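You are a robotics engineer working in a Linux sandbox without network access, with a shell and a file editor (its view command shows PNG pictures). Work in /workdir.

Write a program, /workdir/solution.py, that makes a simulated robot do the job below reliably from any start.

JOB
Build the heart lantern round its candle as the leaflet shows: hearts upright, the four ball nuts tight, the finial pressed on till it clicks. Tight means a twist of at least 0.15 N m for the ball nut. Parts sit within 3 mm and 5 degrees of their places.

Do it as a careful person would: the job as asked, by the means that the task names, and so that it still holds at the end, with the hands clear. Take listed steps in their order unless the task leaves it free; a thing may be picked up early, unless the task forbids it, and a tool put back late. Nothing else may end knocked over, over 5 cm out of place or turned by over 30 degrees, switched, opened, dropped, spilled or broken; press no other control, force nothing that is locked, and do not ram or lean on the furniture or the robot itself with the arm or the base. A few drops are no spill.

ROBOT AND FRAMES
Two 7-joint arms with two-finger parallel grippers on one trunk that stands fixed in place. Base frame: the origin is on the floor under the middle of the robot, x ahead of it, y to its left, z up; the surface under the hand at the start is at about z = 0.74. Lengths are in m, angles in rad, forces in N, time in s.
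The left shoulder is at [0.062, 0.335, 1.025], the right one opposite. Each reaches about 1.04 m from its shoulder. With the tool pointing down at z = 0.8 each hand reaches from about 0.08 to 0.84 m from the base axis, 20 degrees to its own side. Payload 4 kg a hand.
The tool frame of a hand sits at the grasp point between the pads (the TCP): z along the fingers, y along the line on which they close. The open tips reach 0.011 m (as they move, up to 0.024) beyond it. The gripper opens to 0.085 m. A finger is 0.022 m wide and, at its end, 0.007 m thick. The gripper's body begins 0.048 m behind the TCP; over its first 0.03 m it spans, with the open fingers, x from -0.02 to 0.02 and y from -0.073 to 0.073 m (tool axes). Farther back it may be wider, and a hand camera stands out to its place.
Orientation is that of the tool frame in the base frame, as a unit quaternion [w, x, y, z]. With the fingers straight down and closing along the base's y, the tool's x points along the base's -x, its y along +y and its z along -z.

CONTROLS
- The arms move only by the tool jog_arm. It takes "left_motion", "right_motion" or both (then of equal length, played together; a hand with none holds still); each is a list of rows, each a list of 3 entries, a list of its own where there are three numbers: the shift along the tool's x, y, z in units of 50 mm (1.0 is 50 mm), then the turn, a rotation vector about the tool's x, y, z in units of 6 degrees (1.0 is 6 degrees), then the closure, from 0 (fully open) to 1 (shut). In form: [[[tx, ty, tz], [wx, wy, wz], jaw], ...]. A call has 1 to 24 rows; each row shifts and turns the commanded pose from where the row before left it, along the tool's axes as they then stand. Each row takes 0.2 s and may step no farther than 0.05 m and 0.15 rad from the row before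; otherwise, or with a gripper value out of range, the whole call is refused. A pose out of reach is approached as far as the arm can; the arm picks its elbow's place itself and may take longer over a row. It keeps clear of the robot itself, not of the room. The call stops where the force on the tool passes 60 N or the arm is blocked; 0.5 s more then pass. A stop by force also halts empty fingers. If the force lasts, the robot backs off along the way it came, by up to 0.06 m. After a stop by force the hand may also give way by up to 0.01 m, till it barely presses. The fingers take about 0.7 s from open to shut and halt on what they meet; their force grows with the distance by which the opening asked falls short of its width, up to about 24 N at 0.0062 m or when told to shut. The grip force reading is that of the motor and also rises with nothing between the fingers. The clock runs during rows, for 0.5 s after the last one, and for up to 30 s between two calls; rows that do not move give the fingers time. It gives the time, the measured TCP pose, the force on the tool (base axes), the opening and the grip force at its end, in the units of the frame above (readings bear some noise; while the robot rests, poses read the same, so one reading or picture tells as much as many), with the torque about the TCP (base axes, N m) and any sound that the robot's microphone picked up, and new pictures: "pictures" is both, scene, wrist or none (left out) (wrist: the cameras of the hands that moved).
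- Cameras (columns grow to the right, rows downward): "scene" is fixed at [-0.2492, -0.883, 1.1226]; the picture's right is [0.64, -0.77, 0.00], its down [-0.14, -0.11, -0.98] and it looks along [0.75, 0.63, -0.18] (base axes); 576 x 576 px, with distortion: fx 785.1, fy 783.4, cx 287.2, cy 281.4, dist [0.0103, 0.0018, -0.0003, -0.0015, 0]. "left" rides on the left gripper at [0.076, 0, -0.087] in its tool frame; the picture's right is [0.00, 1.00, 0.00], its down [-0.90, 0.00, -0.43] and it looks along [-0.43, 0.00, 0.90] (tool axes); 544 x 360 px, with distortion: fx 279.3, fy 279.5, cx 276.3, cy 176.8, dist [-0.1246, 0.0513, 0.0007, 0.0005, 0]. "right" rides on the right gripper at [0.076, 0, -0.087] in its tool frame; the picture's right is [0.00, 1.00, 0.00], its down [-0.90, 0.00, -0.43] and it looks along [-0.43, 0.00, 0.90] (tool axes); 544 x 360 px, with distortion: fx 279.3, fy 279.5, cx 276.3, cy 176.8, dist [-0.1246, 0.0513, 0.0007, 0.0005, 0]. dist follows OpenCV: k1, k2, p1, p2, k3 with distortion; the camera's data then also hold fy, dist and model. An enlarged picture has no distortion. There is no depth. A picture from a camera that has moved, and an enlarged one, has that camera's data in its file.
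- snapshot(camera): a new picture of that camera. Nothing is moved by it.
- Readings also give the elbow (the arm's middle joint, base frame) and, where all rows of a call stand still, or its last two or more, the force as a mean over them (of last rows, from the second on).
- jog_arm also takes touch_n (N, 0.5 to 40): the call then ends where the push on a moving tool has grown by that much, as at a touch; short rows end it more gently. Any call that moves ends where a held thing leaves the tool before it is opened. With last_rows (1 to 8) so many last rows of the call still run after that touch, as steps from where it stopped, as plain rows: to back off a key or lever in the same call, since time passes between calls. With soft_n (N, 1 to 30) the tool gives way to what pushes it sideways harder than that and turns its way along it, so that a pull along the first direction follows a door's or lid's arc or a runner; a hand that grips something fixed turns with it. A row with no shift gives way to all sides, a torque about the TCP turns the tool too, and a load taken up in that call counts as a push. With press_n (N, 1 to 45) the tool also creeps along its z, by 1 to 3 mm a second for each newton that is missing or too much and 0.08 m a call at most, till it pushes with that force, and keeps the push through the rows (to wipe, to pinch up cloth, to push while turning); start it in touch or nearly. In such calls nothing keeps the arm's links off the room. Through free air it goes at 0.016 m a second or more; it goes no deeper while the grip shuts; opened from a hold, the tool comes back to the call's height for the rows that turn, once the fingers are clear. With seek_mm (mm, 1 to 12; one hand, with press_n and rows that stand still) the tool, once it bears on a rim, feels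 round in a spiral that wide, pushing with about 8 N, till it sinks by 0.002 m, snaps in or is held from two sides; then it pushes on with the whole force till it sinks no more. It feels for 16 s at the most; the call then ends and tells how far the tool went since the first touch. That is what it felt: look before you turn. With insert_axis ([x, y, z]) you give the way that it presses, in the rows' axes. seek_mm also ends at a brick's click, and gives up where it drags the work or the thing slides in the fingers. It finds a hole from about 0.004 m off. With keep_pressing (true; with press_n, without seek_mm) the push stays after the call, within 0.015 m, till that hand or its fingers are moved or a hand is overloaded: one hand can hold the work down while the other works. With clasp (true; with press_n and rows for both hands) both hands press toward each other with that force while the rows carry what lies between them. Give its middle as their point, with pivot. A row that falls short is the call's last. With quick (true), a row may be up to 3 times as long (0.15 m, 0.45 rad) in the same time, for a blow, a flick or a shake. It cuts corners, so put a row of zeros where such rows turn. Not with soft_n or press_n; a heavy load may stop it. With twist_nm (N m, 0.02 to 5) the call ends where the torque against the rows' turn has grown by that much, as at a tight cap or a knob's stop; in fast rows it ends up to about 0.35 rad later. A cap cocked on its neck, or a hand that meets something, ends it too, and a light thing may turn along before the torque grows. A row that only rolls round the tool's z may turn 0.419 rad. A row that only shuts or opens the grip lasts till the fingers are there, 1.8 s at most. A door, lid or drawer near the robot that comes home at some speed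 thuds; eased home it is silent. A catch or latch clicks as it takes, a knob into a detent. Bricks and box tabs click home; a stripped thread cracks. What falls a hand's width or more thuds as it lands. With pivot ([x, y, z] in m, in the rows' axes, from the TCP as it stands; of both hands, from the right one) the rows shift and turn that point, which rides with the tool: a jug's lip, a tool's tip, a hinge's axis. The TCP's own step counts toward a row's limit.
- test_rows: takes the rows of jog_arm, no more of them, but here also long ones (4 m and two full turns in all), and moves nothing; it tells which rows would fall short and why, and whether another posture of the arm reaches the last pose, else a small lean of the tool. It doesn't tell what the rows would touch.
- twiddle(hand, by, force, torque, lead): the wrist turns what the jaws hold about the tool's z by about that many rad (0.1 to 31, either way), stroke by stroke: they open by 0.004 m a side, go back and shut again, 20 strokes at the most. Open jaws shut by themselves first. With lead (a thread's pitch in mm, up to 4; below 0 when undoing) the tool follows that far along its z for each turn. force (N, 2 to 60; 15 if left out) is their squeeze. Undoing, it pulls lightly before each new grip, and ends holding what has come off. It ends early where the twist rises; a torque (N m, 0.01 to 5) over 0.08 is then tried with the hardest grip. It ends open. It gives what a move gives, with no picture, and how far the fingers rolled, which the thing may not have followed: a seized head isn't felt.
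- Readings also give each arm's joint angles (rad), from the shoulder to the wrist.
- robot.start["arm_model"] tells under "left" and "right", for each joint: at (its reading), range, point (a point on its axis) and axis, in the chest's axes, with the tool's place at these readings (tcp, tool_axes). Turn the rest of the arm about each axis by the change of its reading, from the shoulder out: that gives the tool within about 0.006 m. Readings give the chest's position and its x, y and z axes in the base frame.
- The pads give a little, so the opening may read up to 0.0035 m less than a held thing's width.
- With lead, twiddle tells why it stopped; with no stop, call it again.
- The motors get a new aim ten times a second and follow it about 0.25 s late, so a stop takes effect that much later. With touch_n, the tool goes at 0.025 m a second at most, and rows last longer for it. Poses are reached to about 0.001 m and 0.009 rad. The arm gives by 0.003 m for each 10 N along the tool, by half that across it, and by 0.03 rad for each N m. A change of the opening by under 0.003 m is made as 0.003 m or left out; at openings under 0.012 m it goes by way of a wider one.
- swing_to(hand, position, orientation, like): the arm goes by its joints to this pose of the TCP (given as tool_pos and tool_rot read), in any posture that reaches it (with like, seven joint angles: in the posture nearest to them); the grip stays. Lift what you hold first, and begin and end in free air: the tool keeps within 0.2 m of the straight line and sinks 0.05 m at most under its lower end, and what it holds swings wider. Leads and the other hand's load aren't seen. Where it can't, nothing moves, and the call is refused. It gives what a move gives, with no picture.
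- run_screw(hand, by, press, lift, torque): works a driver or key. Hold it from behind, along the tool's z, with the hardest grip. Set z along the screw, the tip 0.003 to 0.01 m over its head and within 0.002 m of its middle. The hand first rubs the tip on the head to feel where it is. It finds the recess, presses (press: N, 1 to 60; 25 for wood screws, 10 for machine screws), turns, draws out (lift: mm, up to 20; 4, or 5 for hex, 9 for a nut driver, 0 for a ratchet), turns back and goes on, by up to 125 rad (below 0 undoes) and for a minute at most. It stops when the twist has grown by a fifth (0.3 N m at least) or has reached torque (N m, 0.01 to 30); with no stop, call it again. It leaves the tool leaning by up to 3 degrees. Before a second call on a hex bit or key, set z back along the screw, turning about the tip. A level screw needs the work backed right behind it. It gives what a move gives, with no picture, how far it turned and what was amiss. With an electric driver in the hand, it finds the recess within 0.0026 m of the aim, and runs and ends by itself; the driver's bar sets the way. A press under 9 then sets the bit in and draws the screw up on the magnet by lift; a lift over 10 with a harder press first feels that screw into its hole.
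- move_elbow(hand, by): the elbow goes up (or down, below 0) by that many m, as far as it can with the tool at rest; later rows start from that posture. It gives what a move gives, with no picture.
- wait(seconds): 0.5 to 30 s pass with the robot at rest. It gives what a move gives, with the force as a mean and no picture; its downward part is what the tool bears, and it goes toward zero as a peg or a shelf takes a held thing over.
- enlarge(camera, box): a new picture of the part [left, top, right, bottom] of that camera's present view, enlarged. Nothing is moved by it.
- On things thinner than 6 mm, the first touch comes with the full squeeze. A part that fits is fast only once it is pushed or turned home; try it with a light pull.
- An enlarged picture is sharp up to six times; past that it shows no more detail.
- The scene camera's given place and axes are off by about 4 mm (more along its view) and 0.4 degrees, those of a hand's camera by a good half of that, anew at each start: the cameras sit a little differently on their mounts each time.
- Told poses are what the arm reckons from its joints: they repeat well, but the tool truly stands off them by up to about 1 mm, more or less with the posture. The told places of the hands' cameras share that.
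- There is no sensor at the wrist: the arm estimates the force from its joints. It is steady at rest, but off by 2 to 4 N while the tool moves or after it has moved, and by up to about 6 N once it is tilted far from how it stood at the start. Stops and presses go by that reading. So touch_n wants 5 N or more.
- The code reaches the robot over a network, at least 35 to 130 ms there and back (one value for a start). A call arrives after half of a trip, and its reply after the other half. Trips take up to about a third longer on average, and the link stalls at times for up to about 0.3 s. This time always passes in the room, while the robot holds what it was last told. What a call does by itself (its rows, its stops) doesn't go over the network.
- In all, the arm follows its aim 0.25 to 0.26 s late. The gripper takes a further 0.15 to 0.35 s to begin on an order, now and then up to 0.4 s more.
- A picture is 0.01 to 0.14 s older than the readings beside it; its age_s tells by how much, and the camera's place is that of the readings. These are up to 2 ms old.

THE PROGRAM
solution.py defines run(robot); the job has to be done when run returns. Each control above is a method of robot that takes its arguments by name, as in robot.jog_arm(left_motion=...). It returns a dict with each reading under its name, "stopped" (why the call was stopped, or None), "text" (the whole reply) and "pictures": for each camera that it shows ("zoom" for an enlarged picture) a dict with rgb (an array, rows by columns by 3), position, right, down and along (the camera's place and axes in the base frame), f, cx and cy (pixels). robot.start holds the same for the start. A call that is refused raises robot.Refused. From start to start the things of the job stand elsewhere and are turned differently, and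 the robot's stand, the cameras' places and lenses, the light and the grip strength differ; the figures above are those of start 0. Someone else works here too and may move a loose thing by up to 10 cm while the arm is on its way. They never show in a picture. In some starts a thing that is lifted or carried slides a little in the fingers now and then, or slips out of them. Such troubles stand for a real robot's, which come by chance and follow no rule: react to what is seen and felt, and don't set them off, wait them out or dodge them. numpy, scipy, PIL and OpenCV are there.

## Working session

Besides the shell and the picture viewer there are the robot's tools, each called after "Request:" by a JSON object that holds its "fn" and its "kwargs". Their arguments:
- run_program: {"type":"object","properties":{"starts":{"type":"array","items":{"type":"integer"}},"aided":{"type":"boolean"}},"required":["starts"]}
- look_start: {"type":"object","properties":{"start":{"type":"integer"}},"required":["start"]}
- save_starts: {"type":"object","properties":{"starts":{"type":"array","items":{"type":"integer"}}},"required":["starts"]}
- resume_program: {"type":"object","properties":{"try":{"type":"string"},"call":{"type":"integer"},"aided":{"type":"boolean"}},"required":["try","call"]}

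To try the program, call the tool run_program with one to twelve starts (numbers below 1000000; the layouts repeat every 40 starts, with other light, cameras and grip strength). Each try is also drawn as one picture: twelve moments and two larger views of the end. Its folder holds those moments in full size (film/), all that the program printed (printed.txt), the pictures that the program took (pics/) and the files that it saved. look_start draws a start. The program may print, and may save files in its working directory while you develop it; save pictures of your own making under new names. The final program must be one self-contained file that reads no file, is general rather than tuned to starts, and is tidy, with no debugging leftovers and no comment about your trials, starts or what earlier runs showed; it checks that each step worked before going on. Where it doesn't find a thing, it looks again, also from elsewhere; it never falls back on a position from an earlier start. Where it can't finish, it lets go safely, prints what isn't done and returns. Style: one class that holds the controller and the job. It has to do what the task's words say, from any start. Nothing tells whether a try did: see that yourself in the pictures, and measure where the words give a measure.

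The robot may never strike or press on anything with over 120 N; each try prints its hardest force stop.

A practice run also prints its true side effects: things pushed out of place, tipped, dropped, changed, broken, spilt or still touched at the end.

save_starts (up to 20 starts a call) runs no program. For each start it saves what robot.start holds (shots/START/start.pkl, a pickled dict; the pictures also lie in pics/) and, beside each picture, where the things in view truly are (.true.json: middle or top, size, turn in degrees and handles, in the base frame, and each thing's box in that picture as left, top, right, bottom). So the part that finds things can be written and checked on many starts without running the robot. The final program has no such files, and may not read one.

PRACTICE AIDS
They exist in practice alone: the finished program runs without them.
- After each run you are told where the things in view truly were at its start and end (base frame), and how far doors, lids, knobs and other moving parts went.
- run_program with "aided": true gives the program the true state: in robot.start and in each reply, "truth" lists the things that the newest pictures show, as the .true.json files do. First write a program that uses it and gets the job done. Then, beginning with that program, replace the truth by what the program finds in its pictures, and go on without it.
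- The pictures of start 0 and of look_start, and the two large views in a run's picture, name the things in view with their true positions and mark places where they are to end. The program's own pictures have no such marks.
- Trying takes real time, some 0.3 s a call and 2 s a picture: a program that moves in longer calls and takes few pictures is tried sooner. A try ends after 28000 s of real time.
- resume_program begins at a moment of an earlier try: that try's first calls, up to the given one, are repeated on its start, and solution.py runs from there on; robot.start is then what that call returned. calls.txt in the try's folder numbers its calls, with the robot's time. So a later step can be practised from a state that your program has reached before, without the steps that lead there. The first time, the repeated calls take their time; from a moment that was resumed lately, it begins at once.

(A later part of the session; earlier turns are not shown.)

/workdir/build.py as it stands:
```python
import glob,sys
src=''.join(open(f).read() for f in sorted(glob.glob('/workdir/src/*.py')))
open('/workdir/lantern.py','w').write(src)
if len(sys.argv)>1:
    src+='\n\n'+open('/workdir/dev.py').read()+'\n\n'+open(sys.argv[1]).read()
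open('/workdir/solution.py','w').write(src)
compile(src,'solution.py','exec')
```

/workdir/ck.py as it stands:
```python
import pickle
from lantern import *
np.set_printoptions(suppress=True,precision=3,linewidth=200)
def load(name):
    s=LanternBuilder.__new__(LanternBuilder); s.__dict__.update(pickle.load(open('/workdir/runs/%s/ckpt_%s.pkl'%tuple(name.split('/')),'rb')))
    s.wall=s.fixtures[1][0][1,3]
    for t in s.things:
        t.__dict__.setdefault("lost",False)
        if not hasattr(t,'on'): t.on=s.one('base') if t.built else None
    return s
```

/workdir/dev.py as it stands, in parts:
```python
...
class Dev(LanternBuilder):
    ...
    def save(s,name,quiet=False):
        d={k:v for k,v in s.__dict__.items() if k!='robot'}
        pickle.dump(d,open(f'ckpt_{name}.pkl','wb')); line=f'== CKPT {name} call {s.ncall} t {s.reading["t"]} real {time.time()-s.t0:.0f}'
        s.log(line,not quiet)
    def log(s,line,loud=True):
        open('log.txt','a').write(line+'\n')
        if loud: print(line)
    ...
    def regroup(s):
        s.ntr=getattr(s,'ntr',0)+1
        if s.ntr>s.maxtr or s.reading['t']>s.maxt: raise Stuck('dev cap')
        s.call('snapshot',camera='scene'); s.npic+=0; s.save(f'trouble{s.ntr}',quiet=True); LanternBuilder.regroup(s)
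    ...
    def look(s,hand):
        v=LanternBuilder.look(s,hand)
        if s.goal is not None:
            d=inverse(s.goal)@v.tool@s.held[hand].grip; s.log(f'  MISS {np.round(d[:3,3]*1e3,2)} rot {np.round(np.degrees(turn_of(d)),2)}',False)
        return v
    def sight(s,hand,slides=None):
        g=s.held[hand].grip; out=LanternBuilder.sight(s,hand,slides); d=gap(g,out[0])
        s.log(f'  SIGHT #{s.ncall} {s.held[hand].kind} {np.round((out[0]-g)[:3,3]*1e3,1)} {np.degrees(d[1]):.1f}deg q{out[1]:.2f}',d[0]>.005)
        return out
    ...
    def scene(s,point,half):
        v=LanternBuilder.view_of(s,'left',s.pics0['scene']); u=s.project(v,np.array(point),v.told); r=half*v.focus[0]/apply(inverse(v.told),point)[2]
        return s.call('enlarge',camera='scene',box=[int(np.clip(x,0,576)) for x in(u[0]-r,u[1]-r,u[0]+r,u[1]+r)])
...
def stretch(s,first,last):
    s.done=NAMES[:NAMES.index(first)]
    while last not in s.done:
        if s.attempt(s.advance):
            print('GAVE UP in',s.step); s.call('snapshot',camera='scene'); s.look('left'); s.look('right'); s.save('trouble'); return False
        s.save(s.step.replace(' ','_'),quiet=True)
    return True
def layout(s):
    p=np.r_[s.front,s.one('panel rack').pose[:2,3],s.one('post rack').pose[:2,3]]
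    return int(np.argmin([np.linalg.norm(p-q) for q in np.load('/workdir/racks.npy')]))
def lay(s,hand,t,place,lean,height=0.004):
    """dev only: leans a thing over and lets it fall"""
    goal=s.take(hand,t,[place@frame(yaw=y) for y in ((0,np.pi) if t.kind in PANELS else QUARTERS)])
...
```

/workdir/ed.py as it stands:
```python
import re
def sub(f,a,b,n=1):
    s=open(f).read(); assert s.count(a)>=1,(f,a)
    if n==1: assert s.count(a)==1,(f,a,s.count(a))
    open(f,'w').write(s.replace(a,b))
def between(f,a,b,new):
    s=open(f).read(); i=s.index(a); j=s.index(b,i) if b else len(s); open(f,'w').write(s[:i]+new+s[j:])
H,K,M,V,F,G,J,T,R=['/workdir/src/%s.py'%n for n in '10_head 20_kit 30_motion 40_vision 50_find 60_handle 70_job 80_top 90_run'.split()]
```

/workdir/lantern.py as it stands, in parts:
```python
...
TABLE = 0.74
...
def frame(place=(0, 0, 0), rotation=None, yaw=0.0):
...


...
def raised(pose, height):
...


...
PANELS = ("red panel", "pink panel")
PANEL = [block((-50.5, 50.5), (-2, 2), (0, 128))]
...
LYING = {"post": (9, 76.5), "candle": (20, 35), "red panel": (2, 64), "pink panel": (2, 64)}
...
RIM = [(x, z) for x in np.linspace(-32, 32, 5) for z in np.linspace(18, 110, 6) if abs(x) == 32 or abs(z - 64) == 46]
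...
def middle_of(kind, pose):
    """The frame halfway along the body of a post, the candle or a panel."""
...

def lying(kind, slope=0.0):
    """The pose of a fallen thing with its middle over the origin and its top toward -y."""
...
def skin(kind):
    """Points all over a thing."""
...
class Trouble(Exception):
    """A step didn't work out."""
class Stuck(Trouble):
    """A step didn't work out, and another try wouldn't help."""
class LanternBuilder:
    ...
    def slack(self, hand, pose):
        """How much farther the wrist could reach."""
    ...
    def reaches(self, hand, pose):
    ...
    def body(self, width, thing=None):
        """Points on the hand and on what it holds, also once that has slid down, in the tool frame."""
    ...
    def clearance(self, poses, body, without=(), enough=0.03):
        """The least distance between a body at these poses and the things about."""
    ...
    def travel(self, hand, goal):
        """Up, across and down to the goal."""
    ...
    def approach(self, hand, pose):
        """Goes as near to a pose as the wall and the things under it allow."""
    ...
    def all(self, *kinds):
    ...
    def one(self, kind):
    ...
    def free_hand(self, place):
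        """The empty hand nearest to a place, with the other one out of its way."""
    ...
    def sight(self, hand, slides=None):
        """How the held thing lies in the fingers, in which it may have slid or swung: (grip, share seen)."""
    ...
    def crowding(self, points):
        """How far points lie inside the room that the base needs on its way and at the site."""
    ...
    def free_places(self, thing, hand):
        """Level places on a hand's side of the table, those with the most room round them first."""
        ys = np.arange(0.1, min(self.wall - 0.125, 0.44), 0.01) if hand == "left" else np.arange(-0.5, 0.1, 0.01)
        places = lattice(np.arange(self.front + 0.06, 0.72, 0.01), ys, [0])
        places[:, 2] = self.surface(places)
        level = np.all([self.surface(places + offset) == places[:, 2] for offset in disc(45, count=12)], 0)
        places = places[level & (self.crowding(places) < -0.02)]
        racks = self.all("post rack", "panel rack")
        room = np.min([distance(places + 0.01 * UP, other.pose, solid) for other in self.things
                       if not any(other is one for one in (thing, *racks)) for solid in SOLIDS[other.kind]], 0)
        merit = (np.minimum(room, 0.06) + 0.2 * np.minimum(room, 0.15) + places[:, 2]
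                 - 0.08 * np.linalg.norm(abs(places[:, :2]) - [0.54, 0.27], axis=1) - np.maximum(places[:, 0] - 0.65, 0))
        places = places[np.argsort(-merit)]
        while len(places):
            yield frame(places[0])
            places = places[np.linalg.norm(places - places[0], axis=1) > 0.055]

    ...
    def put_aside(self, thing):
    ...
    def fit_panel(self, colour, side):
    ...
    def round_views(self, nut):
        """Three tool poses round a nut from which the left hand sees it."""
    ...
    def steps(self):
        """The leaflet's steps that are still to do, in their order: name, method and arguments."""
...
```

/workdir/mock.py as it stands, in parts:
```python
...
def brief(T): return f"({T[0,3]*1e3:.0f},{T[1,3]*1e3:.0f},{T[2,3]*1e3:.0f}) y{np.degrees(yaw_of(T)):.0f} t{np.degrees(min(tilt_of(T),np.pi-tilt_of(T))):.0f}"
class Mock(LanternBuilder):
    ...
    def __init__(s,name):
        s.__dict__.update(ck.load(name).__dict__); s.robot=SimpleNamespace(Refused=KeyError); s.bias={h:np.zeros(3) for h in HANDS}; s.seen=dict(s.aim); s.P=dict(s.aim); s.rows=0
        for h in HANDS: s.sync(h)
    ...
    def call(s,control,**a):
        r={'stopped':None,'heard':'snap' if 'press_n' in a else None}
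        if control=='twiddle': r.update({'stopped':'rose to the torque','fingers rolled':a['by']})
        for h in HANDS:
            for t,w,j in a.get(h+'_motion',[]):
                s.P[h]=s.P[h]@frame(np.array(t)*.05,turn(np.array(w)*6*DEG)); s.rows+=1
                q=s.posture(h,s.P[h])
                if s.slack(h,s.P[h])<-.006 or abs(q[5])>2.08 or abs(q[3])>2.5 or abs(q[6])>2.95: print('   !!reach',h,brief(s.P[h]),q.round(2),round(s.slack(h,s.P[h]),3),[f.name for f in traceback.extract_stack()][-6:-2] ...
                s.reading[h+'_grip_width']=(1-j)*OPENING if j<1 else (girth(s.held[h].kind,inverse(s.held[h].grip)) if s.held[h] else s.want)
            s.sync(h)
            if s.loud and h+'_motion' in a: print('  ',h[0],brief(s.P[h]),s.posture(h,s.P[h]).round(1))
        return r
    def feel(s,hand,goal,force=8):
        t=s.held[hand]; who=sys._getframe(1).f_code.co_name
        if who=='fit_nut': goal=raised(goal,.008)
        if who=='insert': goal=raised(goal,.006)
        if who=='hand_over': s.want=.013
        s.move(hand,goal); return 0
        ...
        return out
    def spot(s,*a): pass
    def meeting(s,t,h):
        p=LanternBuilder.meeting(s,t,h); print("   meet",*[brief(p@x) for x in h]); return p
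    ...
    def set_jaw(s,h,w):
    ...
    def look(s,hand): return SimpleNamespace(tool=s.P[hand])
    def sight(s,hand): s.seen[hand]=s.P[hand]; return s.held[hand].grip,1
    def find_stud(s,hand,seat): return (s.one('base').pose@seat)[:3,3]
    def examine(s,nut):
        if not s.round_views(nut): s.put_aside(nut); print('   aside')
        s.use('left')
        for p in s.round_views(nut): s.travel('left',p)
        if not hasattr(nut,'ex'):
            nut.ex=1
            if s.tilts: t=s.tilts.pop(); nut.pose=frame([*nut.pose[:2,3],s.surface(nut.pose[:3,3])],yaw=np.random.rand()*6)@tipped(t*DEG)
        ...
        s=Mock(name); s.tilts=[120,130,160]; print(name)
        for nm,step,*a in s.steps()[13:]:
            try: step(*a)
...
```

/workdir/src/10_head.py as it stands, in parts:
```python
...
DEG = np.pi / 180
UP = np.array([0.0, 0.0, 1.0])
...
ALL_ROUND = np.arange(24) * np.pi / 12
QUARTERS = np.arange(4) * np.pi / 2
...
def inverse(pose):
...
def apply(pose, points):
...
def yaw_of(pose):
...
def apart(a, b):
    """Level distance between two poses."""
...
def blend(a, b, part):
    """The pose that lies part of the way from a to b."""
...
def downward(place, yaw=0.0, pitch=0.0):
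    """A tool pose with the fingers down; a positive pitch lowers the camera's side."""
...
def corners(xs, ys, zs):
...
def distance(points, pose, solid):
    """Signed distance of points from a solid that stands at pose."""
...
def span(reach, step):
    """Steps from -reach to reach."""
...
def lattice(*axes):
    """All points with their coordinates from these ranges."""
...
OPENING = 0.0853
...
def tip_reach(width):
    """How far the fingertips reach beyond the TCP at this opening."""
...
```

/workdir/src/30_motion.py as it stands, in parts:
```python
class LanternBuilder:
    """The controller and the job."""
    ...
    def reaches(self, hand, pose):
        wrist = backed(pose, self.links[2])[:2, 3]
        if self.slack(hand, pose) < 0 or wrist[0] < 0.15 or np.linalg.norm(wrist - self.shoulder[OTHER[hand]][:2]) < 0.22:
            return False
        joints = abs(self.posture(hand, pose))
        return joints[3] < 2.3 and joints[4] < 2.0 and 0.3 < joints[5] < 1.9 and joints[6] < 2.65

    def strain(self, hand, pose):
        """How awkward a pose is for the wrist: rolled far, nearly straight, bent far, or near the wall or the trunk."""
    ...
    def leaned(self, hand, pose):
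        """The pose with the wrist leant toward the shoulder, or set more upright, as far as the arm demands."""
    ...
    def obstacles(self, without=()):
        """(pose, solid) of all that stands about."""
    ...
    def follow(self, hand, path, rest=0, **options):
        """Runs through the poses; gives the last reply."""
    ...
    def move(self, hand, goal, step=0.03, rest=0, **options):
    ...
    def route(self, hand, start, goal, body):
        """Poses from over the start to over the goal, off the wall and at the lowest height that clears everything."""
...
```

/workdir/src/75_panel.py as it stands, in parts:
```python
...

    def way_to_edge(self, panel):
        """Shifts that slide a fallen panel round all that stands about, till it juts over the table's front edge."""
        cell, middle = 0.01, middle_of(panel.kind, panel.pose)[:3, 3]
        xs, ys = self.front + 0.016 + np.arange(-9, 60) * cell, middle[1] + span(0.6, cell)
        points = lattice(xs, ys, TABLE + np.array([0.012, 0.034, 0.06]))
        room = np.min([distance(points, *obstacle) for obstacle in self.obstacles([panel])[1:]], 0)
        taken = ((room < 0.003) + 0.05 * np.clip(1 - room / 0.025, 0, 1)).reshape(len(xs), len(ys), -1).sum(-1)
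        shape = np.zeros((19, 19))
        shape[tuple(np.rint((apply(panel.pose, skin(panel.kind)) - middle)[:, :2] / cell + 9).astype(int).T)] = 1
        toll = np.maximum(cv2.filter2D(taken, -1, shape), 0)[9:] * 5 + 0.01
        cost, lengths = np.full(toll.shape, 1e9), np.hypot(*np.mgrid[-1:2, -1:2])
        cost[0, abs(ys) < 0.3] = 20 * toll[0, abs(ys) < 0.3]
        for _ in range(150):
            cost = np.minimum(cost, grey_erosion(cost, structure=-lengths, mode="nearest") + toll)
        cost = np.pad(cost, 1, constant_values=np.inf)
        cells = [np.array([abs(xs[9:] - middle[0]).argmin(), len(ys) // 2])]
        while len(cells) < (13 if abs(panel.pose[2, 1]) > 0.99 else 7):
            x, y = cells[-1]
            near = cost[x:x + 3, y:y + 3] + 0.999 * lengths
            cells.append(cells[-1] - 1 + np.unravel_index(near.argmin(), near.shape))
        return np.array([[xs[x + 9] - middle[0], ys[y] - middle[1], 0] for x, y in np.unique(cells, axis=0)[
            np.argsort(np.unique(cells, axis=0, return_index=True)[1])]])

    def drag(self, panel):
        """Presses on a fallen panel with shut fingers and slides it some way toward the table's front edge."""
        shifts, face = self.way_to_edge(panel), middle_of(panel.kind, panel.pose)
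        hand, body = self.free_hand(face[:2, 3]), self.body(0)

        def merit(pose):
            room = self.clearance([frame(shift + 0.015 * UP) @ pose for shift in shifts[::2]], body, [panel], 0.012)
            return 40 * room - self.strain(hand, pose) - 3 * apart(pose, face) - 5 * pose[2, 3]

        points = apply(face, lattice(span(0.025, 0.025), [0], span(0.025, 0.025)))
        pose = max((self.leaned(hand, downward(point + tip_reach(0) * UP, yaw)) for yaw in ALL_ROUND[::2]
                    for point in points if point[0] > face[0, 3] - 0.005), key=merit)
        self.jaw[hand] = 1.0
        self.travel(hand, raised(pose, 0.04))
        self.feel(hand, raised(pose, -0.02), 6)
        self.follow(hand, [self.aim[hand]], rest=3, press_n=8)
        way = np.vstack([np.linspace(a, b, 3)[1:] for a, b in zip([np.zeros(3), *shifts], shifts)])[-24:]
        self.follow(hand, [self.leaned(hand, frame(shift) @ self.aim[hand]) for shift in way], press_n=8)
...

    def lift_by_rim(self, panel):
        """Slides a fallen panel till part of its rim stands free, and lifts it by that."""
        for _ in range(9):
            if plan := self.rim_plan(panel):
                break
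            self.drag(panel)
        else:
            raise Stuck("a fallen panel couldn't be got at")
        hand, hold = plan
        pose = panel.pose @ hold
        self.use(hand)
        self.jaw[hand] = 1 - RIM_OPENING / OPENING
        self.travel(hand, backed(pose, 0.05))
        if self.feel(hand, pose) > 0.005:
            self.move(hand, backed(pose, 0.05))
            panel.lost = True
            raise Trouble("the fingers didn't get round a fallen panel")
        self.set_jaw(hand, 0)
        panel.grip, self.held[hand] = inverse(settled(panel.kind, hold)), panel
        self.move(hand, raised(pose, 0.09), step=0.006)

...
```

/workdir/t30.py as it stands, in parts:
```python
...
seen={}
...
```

```bash
cd /workdir && python3 - <<'E'
from ed import *
sub('mock.py',"s.P=dict(s.aim); s.rows=0","s.P=dict(s.aim); s.rows=0; s.step='x'; s.done=[]; s.notes=[]")
sub('mock.py',"if who=='fit_nut': goal","if who=='set_on_stud': goal")
sub('mock.py',"        if who=='hand_over'","        if who=='walk_round': goal=raised(goal,.015)\n        if who=='drag': goal=raised(goal,.022)\n        if who=='fit_panel': goal=raised(goal,.009)\n        if who=='lift_by_rim': s.want=.01\n        if who=='hand_over'")
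sub('mock.py',"def sight(s,hand):","def sight(s,hand,slides=None):")
sub('mock.py',"        if not s.round_views(nut): s.put_aside(nut); print('   aside')\n","        if not all(s.reaches('left',p) for p in s.round_views(nut)) or s.clearance(s.round_views(nut),s.body(.04),[nut])<.02: s.put_aside(nut); print('   aside')\n")
sub('mock.py',"for p in s.round_views(nut): s.travel('left',p)","for p in s.round_views(nut): s.approach('left',p)")
sub('mock.py',"s.steps()[13:]","s.steps()[13:]")
sub('mock.py',"r.update({'stopped':'rose to the torque','fingers rolled':a['by']})","r.update({'stopped':'rose to the torque','fingers rolled':a['by']}); s.reading[a['hand']+'_grip_width']=.032")
sub('mock.py',"if s.slack(h,s.P[h])<-.006 or","if s.slack(h,s.P[h])<-.006 or abs(q[5])<.15 or abs(q[4])>2.4 or")
E
cat > t32.py <<'E'
import sys,time,io,contextlib
from lantern import *
from mock import Mock,brief
from t30 import seen
class M2(Mock):
    def recover(s,t):
        s.notes.append('drag')
        if s.clearance([raised(t.pose,.004)],skin(t.kind),[t])<-.003: raise Stuck('drag blocked')
    def rim_plan(s,p):
        r=Mock.rim_plan(s,p)
        if r: s.notes.append(f'rim {r[0][0]} {brief(middle_of(p.kind,p.pose))}')
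        return r
    def walk_round(s,h):
        Mock.walk_round(s,h); p=s.held[h]; s.notes.append(f'stand {brief(middle_of(p.kind,p.pose))}')
rng=np.random.default_rng(1)
for k in map(int,sys.argv[2:]):
    for n in range(int(sys.argv[1])):
        s=M2(seen[k]+'/post_4'); col=('red','pink')[n%2]; p=s.all(col+' panel')[0]; p.on=None
        while True:
            p.pose=frame([rng.uniform(.45,.72),rng.uniform(-.28,.1),TABLE],yaw=rng.uniform(0,6.3))@lying(p.kind)
            if s.clearance([raised(p.pose,.004)],skin(p.kind),[p])>.002: break
        a=brief(middle_of(p.kind,p.pose)); t=time.time()
        try: s.fit_panel(col,1 if col=='red' else 2*(n//2%2)); r='OK'
        except Trouble as e: r='FAIL '+str(e)
        print(k,a,r,'|',', '.join(s.notes),f'{time.time()-t:.0f}s',flush=True)
E
timeout 560 python3 t32.py 2 0 1 3 4 5 6 7 8 9 10 2>&1 | cut -c1-260
```

```text
0 (710,-5,742) y-165 t90 FAIL drag blocked | drag 3s
0 (683,53,742) y170 t90 FAIL drag blocked | drag 3s
1 (646,-32,742) y156 t90 FAIL drag blocked | drag 3s
1 (655,-53,742) y-29 t90 FAIL drag blocked | drag 3s
3 (683,-2,742) y-143 t90 FAIL drag blocked | drag, drag, drag 8s
3 (708,23,742) y-118 t90 FAIL drag blocked | drag, drag, drag 8s
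4 (612,-181,742) y95 t90 OK | drag, drag, rim r (371,-171,742) y95 t90, stand (465,-200,790) y120 t90, stand (605,-440,834) y75 t0 9s
4 (689,-160,742) y8 t90 OK | drag, drag, drag, rim r (361,-170,742) y8 t90, stand (615,-320,834) y-120 t0, stand (655,-110,790) y105 t90, stand (615,-320,834) y75 t0 11s
5 (710,6,742) y122 t90 FAIL drag blocked | drag, drag 5s
5 (686,-121,742) y30 t90 FAIL there is no room to put down the pink panel | drag, drag, rim r (445,-161,742) y30 t90, stand (599,-170,804) y120 t0 8s
6 (700,-44,742) y42 t90 FAIL drag blocked | drag, drag 6s
6 (668,19,742) y-30 t90 FAIL drag blocked | drag, drag 5s
7 (706,-33,742) y-149 t90 OK | drag, drag, drag, rim l (425,177,742) y-149 t90, stand (649,360,806) y60 t90, stand (649,360,819) y-120 t0 10s
7 (669,71,742) y-120 t90 OK | drag, drag, rim l (445,181,742) y-120 t90, stand (649,360,806) y60 t90, stand (649,360,819) y-120 t0 8s
8 (621,-135,742) y-116 t90 OK | drag, drag, rim r (381,-155,742) y-116 t90, stand (635,-420,834) y45 t0 7s
8 (705,29,742) y-6 t90 FAIL a fallen panel couldn't be got at | drag, drag, drag, drag, drag, drag, drag, drag, drag 21s
9 (616,-185,742) y36 t90 OK | drag, drag, rim r (373,-185,742) y36 t90, stand (597,-200,804) y-105 t0, stand (477,-220,790) y135 t90, stand (537,-220,804) y75 t0 9s
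9 (670,-103,742) y99 t90 OK | drag, drag, drag, rim r (363,-173,742) y99 t90, stand (627,-350,820) y-105 t90, stand (537,-220,804) y75 t0 11s
10 (624,-174,742) y-103 t90 OK | drag, drag, rim r (463,-174,742) y-103 t90, stand (537,-200,804) y75 t0 6s
10 (509,-158,742) y-164 t90 OK | drag, rim r (463,-178,742) y-164 t90, stand (537,-200,804) y0 t0 4s
```

```bash
cd /workdir && python3 - <<'E'
from ed import *
P='/workdir/src/75_panel.py'
between(P,'    def way_to_edge(','    def lift_by_rim(','''    def way_to_edge(self, panel):
        """Poses in which a fallen panel slides round all that stands about, till it juts over the table's front edge."""
        cell, middle, flat = 0.01, middle_of(panel.kind, panel.pose)[:3, 3], abs(panel.pose[2, 1]) > 0.995
        xs, ys = self.front + 0.016 + np.arange(-9, 55) * cell, middle[1] + span(0.55, cell)
        yaws = span(110 * DEG * flat, 10 * DEG)
        points, taken = lattice(xs, ys, TABLE + np.array([0.012, 0.034, 0.06])), 0
        for without, weight in (([panel], 0.3), ([panel, *self.all("nut", "finial")], 5)):
            room = np.min([distance(points, *obstacle) for obstacle in self.obstacles(without)[1:]], 0)
            taken += weight * ((room < 0.002) + 0.05 * np.clip(1 - room / 0.02, 0, 1)).reshape(len(xs), -1, 3).sum(-1)
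        face, toll = (apply(panel.pose, skin(panel.kind)) - middle) / cell, []
        for yaw in yaws:
            shape = np.zeros((19, 19))
            cv2.fillConvexPoly(shape, cv2.convexHull(np.int32(np.rint(apply(frame(yaw=yaw), face)[:, 1::-1] + 9))), 1)
            toll.append(np.maximum(cv2.filter2D(taken, -1, shape)[9:], 0) + 0.01)
        toll, moves = np.array(toll), lattice(*[(-1, 0, 1)] * 3)
        lengths = (np.hypot(moves[:, 1], moves[:, 2]) + 4 * abs(moves[:, 0])).reshape(3, 3, 3)
        cost = np.full(toll.shape, 1e9)
        cost[:, 0, abs(ys) < 0.3] = 20 * toll[:, 0, abs(ys) < 0.3]
        for _ in range(90):
            cost = np.minimum(cost, grey_erosion(cost, structure=-lengths, mode="nearest") + toll)
        cost, way = np.pad(cost, 1, constant_values=np.inf), []
        a, x, y = len(yaws) // 2, abs(xs[9:] - middle[0]).argmin(), len(ys) // 2
        for _ in range(12 if flat else 6):
            a, x, y = moves[(cost[a:a + 3, x:x + 3, y:y + 3] + lengths).argmin()] + (a, x, y)
            way.append(frame([xs[x + 9], ys[y], middle[2]], yaw=yaws[a]) @ frame(-middle) @ panel.pose)
        return way

    def drag(self, panel):
        """Presses on a fallen panel and slides it some way toward the table's front edge: with shut fingers
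        on its middle or, if it has to turn, with open fingers on two of its corners."""
        way, face = self.way_to_edge(panel), middle_of(panel.kind, panel.pose)
        for thing in self.all("nut", "finial"):
            if min(distance(apply(thing.pose, skin(thing.kind)), pose, *PANEL).min() for pose in way) < 0.01:
                self.put_aside(thing)
        changes = [pose @ inverse(panel.pose) for pose in way]
        hand, turning = self.free_hand(face[:2, 3]), abs(yaw_of(changes[-1])) > DEG
        width, force = (OPENING, 14) if turning else (0, 8)
        places = lattice([0], [0], (-0.051, 0.051)) if turning else lattice(span(0.025, 0.025), [0], span(0.025, 0.025))
        body = self.body(width)

        def merit(pose):
            room = self.clearance([raised(change @ pose, 0.02) for change in changes[::2]], body, [panel], 0.012)
            return (40 * room - max(self.strain(hand, pose), self.strain(hand, changes[-1] @ pose))
                    - 5 * (apart(pose, face) + pose[2, 3]) + 3 * pose[0, 3])

        pose = max((downward(point + tip_reach(width) * UP, yaw_of(face) + yaw) for point in apply(face, places)
                    for yaw in (QUARTERS[1::2] if turning else ALL_ROUND[::2])), key=merit)
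        self.jaw[hand] = 1 - width / OPENING
        self.travel(hand, raised(pose, 0.04))
        self.feel(hand, self.leaned(hand, raised(pose, -0.02)), 6)
        self.follow(hand, [self.aim[hand]], rest=3, press_n=force)
        path = [self.aim[hand]] + [self.leaned(hand, change @ self.aim[hand]) for change in changes]
        self.follow(hand, [blend(a, b, part) for a, b in zip(path, path[1:]) for part in (0.5, 1)], press_n=force)
        self.move(hand, raised(self.aim[hand], 0.04))
        panel.pose = way[-1]
        self.recover(panel)

''')
sub(J,'''        places = places[level & (self.crowding(places) < -0.02)]
''','''        places = places[level & (self.crowding(places) < -0.02) & (places[:, 2] < TABLE + 0.02)]
''')
sub('mock.py',"    def spot(s,*a): pass","    def spot(s,*a): pass\n    def put_aside(s,t): s.notes.append('aside '+t.kind); LanternBuilder.put_aside(s,t)")
sub('t32.py',"s.notes.append('drag')","s.notes.append('drag %.0f,%.0f,%.0f'%(*middle_of(t.kind,t.pose)[:2,3]*1e3,np.degrees(yaw_of(t.pose))))")
E
python3 build.py; (timeout 560 python3 t32.py 2 0 1 3 4 5 6 7 > o1.txt 2>&1 & timeout 560 python3 t32.py 2 8 9 10 12 14 15 16 > o2.txt 2>&1; wait); cat o1.txt o2.txt | sed 's/,742) y/) y/g; s/ t90//g' | cut -c1-250
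```

```text
0 (710,-5) y-165 OK | aside nut, drag 635,115,-115, drag 515,145,-95, drag 465,145,-95, rim l (465,145) y-95, stand (649,230,806) y30, stand (649,230,819) y135 t0 11s
0 (683,53) y170 OK | aside nut, drag 605,123,-90, drag 485,143,-90, rim l (485,143) y-90, stand (649,230,819) y120 t0 9s
1 (646,-32) y156 FAIL drag blocked | drag 583,-132,96, drag 463,-132,76 6s
1 (655,-53) y-29 OK | drag 573,-133,-89, drag 453,-133,-89, drag 363,-133,-59, rim r (363,-133) y-59, stand (697,-500,790) y-120, stand (507,-500,804) y30 t0 13s
3 (683,-2) y-143 OK | aside finial, drag 621,118,-143, aside nut, drag 501,148,-93, aside nut, drag 411,138,-93, rim l (411,138) y-93, stand (575,190,790) y-120, stand (575,190,804) y60 t0 15s
3 (708,23) y-118 OK | aside finial, drag 621,133,-108, aside nut, drag 501,143,-88, aside nut, drag 411,143,-88, rim l (411,143) y-88, stand (575,190,790) y60, stand (575,190,804) y45 t0 14s
4 (612,-181) y95 OK | drag 491,-171,95, drag 371,-171,95, rim r (371,-171) y95, stand (465,-200,790) y120, stand (585,-190,804) y-105 t0 10s
4 (689,-160) y8 OK | drag 571,-170,8, drag 451,-170,8, drag 361,-170,8, rim r (361,-170) y8, stand (535,-200,804) y-105 t0, stand (655,-110,790) y105, stand (595,-200,804) y90 t0 13s
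5 (710,6) y122 OK | drag 635,-114,122, drag 515,-144,92, drag 415,-144,92, rim r (415,-144) y92, stand (539,-170,790) y135, stand (539,-170,804) y150 t0 13s
5 (686,-121) y30 OK | drag 565,-151,90, drag 445,-151,90, drag 415,-151,90, rim r (415,-151) y90, stand (649,-140,790) y75, stand (599,-170,804) y-60 t0 12s
6 (700,-44) y42 OK | aside finial, drag 645,76,42, drag 555,156,92, aside nut, drag 435,156,92, drag 365,156,92, rim l (365,156) y92, stand (539,340,806) y-105, stand (599,390,819) y60 t0 17s
6 (668,19) y-30 OK | aside finial, drag 615,139,0, drag 495,159,0, aside nut, drag 375,159,0, drag 365,159,0, rim l (365,159) y0, stand (599,390,819) y0 t0 15s
7 (706,-33) y-149 OK | drag 665,87,-149, drag 545,157,-149, drag 425,167,-149, rim l (425,167) y-149, stand (649,360,806) y60, stand (649,360,819) y-120 t0 12s
7 (669,71) y-120 OK | drag 565,151,-110, drag 445,161,-110, rim l (445,161) y-110, stand (649,360,806) y60, stand (649,360,819) y-120 t0 9s
8 (673,-125) y-162 OK | drag 551,-165,-172, drag 431,-165,-172, drag 361,-165,-172, rim r (361,-165) y-172, stand (535,-200,804) y135 t0 10s
8 (505,-180) y-89 OK | drag 381,-180,-89, rim r (381,-180) y-89, stand (655,90,790) y150, stand (535,-200,804) y60 t0 7s
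9 (525,-219) y-10 OK | drag 403,-199,-10, drag 363,-199,-10, rim r (363,-199) y-10, stand (537,-220,804) y75 t0 7s
9 (660,-47) y-29 OK | drag 593,-167,-29, drag 473,-187,-29, drag 363,-187,-29, rim r (363,-187) y-29, stand (537,-220,804) y90 t0 12s
10 (692,-119) y-147 OK | drag 573,-169,-147, drag 463,-179,-147, rim r (463,-179) y-147, stand (537,-200,804) y0 t0 7s
10 (452,-180) y152 OK | rim r (452,-180) y152, stand (537,-200,804) y150 t0 1s
12 (646,-32) y156 OK | aside finial, drag 655,68,76, drag 555,118,76, aside nut, drag 435,118,96, drag 365,128,56, rim l (365,128) y56, stand (489,360,806) y-120, stand (619,370,819) y45 t0 15s
12 (684,-40) y-68 FAIL a fallen panel couldn't be got at | aside finial, drag 655,80,-88, drag 545,120,-88, aside nut, drag 425,120,-88, drag 365,110,-58, drag 365,110,-58, drag 365,110,-58, drag 365,110,-58, drag 365,110,-58, drag 365,110,-58 29s
14 (712,14) y-74 OK | aside finial, aside nut, drag 655,134,-84, drag 535,154,-84, drag 465,154,-84, rim l (465,154) y-84, stand (559,370,806) y45, stand (599,330,819) y-120 t0 12s
14 (708,23) y-118 OK | aside finial, aside nut, drag 635,133,-118, drag 515,153,-98, drag 465,153,-98, rim l (465,153) y-98, stand (599,330,806) y75, stand (559,370,819) y-120 t0 13s
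15 (678,77) y8 OK | aside finial, drag 661,-43,88, drag 591,-133,88, drag 471,-143,88, drag 411,-143,88, rim r (411,-143) y88, stand (645,-500,790) y-150, stand (465,-170,804) y150 t0 16s
15 (710,6) y122 OK | aside finial, drag 621,-114,122, drag 501,-144,92, drag 411,-144,92, rim r (411,-144) y92, stand (655,-100,790) y60, stand (465,-170,804) y-30 t0 13s
16 (705,29) y-6 OK | drag 681,149,-6, aside finial, drag 561,189,-6, drag 461,199,-6, rim l (461,199) y-6, stand (555,370,819) y60 t0 11s
16 (698,45) y80 OK | drag 651,165,90, aside finial, drag 531,175,90, drag 461,175,90, rim l (461,175) y90, stand (625,200,790) y75, stand (555,370,819) y60 t0 12s
```

```bash
cd /workdir && sed -i 's/cost\[:, 0, abs(ys) < 0.3\] = 20 \* toll/cost[:, 0, abs(ys) < 0.3] = toll/' src/75_panel.py && sed -i 's/\[:2\]) < 0.22:/[:2]) < 0.17:/' src/30_motion.py && python3 build.py && cat > t33.py <<'E'
import ck,sys
from lantern import *
from t30 import seen
for k in map(int,sys.argv[1:]):
    s=ck.load(seen[k]+'/post_4'); p=s.all('red panel')[0]; print(k,'front',s.front)
    s.things=[t for t in s.things if t.kind in('base','post') or t is p]
    for y in (0,.06,.1,.12,.14,.17,.2,.25,.29):
        row=[]
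        for yaw in (0,30,60,90,120,150):
            p.pose=frame([s.front+.016,y,TABLE],yaw=yaw*DEG)@lying(p.kind)
            if s.clearance([raised(p.pose,.004)],skin(p.kind),[p])<0: row.append(' blocked '); continue
            r=s.rim_plan(p)
            if r is None: row.append('  none   '); continue
            T=p.pose@r[1]; row.append(f'{r[0][0]}{np.degrees(np.arctan2(T[1,2],T[0,2])):4.0f} a{-np.degrees(np.arcsin(T[2,2])):.0f}')
        print('  ',y,' | '.join(row))
E
python3 t33.py 12 5 0
```

```text
12 front 0.3490000000000004
   0   none    |  blocked  |  blocked  |  blocked  |  blocked  |  blocked 
   0.06 l  75 a30 |  blocked  |  blocked  |  blocked  |  blocked  |  blocked 
   0.1 l  75 a30 |  blocked  | l  90 a30 |  blocked  | l  75 a15 | l  90 a30
   0.12 l  75 a30 | l  75 a15 | l  90 a30 | l  75 a30 | l  75 a15 | l  90 a30
   0.14 l  75 a30 | l  75 a15 | l  75 a15 | l  75 a15 | l  75 a15 | l  75 a15
   0.17 l  75 a30 | l  75 a15 | l  90 a15 | l  75 a15 | l  75 a15 | l  75 a15
   0.2 l  75 a15 | l  75 a15 | l  90 a15 | l  75 a15 | l  75 a15 | l  75 a15
   0.25 l  75 a15 | l  75 a15 | l  90 a15 | l  75 a15 | l  75 a15 | l  75 a15
   0.29 l  75 a15 | l  75 a15 | l  90 a15 | l  75 a15 | l  75 a15 | l  75 a15
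5 front 0.39900000000000047
   0  blocked  |  blocked  |  blocked  |  blocked  |  blocked  |  blocked 
   0.06  blocked  |  blocked  |  blocked  |  blocked  |  blocked  |  blocked 
   0.1  blocked  |  blocked  |  blocked  |  blocked  |  blocked  |  blocked 
   0.12  blocked  |  blocked  |  blocked  |  blocked  |  blocked  |  blocked 
   0.14 l  60 a15 | l  75 a15 |  blocked  | l  75 a15 | l -90 a30 |  blocked 
   0.17 l  60 a15 | l  75 a15 | l  75 a15 | l  75 a15 | l  75 a15 | l  75 a15
   0.2 l  60 a15 | l  75 a15 | l  75 a15 | l  75 a15 | l  75 a15 | l  75 a15
   0.25 l  60 a15 | l  75 a15 | l  75 a15 | l  75 a15 | l  75 a15 | l  75 a15
   0.29 l  60 a15 | l  75 a15 | l  75 a15 | l  75 a15 | l  75 a15 | l  75 a15
0 front 0.4490000000000005
   0  blocked  |  blocked  |  blocked  |  blocked  |  blocked  |  blocked 
   0.06  blocked  |  blocked  |  blocked  |  blocked  |  blocked  |  blocked 
   0.1  blocked  |  blocked  |  blocked  |  blocked  |  blocked  |  blocked 
   0.12  blocked  |  blocked  |  blocked  | l  60 a15 |  blocked  |  blocked 
   0.14 l  60 a15 |  blocked  |  blocked  | l  60 a15 | l -90 a30 |  blocked 
   0.17 l  60 a15 | l  75 a15 | l  75 a15 | l  60 a15 | l  75 a15 | l  75 a15
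   0.2 l  60 a15 | l  75 a15 | l  75 a15 | l  75 a15 | l  75 a15 | l  75 a15
   0.25 l  60 a15 | l  75 a15 | l  75 a15 | l  75 a15 | l  75 a15 | l  75 a15
   0.29 l  60 a15 | l  75 a15 | l  75 a15 | l  75 a15 | l  75 a15 | l  75 a15
```

```bash
cd /workdir && cat >> dev.py <<'E'
def mid(t): return brief(middle_of(t.kind,t.pose))
class Dropper(Dev):
    """dev only: lets a panel go on its way, to practise the recovery"""
    part=None
    def find_grooves(s,hand,side,seat):
        if s.part is not None:
            t=s.held[hand]; goal=s.one('base').pose@seat@frame([0,0,.182])@inverse(t.grip)
            over,across=s.route(hand,s.aim[hand],goal,s.body(.004,t)); n=max(1,round(s.part*len(across))); s.part=None
            s.move(hand,s.leaned(hand,over[0])); s.follow(hand,across[:n-1] or across[:1]); s.jaw[hand]=.6; s.follow(hand,across[n-1:n+1],rest=2)
            t.pose,t.lost,s.held[hand]=s.aim[hand]@t.grip,True,None; raise Trouble('dropped on purpose at '+brief(t.pose))
        return Dev.find_grooves(s,hand,side,seat)
def _recover(s,thing):
    a=thing.pose; n=s.ncall; LanternBuilder.recover(s,thing); f=(lambda p:brief(middle_of(thing.kind,p))) if thing.kind in LYING else brief
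    s.log(f'  RECOVERED {thing.kind} #{n}-{s.ncall} {f(a)} -> {f(thing.pose)}')
    if thing.kind in PANELS: s.scene(middle_of(thing.kind,thing.pose)[:3,3],.16); s.save(f'found{s.ncall}',quiet=True)
Dev.recover=_recover
def _rim(s,p):
    r=LanternBuilder.rim_plan(s,p)
    if r: T=p.pose@r[1]; s.log(f'  RIM #{s.ncall} {r[0]} tips {np.round(apply(r[1],.0244*UP)[::2]*1e3)} head {np.degrees(np.arctan2(T[1,2],T[0,2])):.0f} down {-np.degrees(np.arcsin(T[2,2])):.0f} lean {np.degrees(np.arcsin(abs(r[1][1,2]))):.0f}')
    return r
Dev.rim_plan=_rim
def _jaw(s,hand,w):
    out=LanternBuilder.set_jaw(s,hand,w)
    if sys._getframe(1).f_code.co_name in('lift_by_rim','walk_round'): s.scene(s.aim[hand][:3,3],.14); s.look(hand)
    return out
Dev.set_jaw=_jaw
def _walk(s,hand):
    p=s.held[hand]; s.scene(s.aim[hand][:3,3],.16); LanternBuilder.walk_round(s,hand); s.log(f'  STOOD #{s.ncall} {mid(p)} hold {np.round(inverse(p.grip)[:3,3]*1e3,1)}')
Dev.walk_round=_walk
E
cat > x_g.py <<'E'
PARTS={1:(.5,.2,.7),2:(.7,.4,.1),3:(.3,.6,.9),4:(.6,.8,.3),5:(.8,.5,.2),8:(.4,.7,.55),10:(.65,.1,.45),12:(.9,.6,.35),14:(.15,.5,.75),19:(.55,.3,.85)}
def run(robot):
    s=Dropper(robot); s.verbose=False; s.maxt=2500; s.maxtr=9
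    if not stretch(s,'finding the parts','the base'): return
    k=layout(s); print('layout',k)
    if k not in PARTS:
        t=s.all('post')[0]; lay(s,'left',t,next(s.free_places(t,'left')),(25,0,0) if k==6 else (0,-25,0)); s.regroup()
    if not stretch(s,'post 1','post 4'): return
    if k in PARTS:
        for part,name in zip(PARTS[k],('red panel 1','pink panel 1','pink panel 2')):
            if time.time()-s.t0>2100: break
            s.part=part
            if not stretch(s,name,name): break
    else:
        stretch(s,'the roof','nut 1')
    s.save('end')
E
python3 build.py x_g.py; python3 mock.py 032_start86/the_roof 2>&1 | tail -20 | cut -c1-200
```

```text
032_start86/the_roof
   turn nut 160 (374,163,751) y-97 t20 | (374,163,770) y-30 t0 s0.08 > (609,280,779) y-8 t0 s0.00 > (611,272,785) y105 t27 s0.07 > (617,280,781) y-0 t21 s0.00
   turn nut 112 (609,280,768) y180 t68 | (609,280,787) y-90 t0 s0.03 > (639,330,779) y-0 t0 s0.00 > (639,314,779) y90 t57 s0.09 > (613,265,776) y-75 t45 s0.01
   turn nut 10 (609,280,768) y-75 t10 | (609,282,789) y-75 t6 s0.03 > (611,280,783) y-0 t4 s0.00
   turn nut 130 (497,398,766) y34 t50 | (497,398,785) y30 t0 s0.01 > (639,320,779) y-79 t0 s0.03 > (643,304,779) y105 t57 s0.12 > (550,291,776) y45 t45 s0.01
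   turn nut 28 (539,280,768) y45 t28 | (535,276,788) y45 t16 s0.06 > (544,280,782) y-0 t12 s0.00
   turn nut 120 (388,435,751) y-147 t60 | (388,435,770) y0 t0 s0.11 > (639,320,779) y57 t0 s0.02 > (639,304,779) y90 t57 s0.09 > (550,291,776) y45 t45 s0.01
   turn nut 18 (539,280,768) y45 t18 | (537,278,788) y45 t10 s0.03 > (542,280,783) y-0 t8 s0.00
   meet (520,257,888) y90 t46 (520,240,880) y-0 t46
  ok 2217
```

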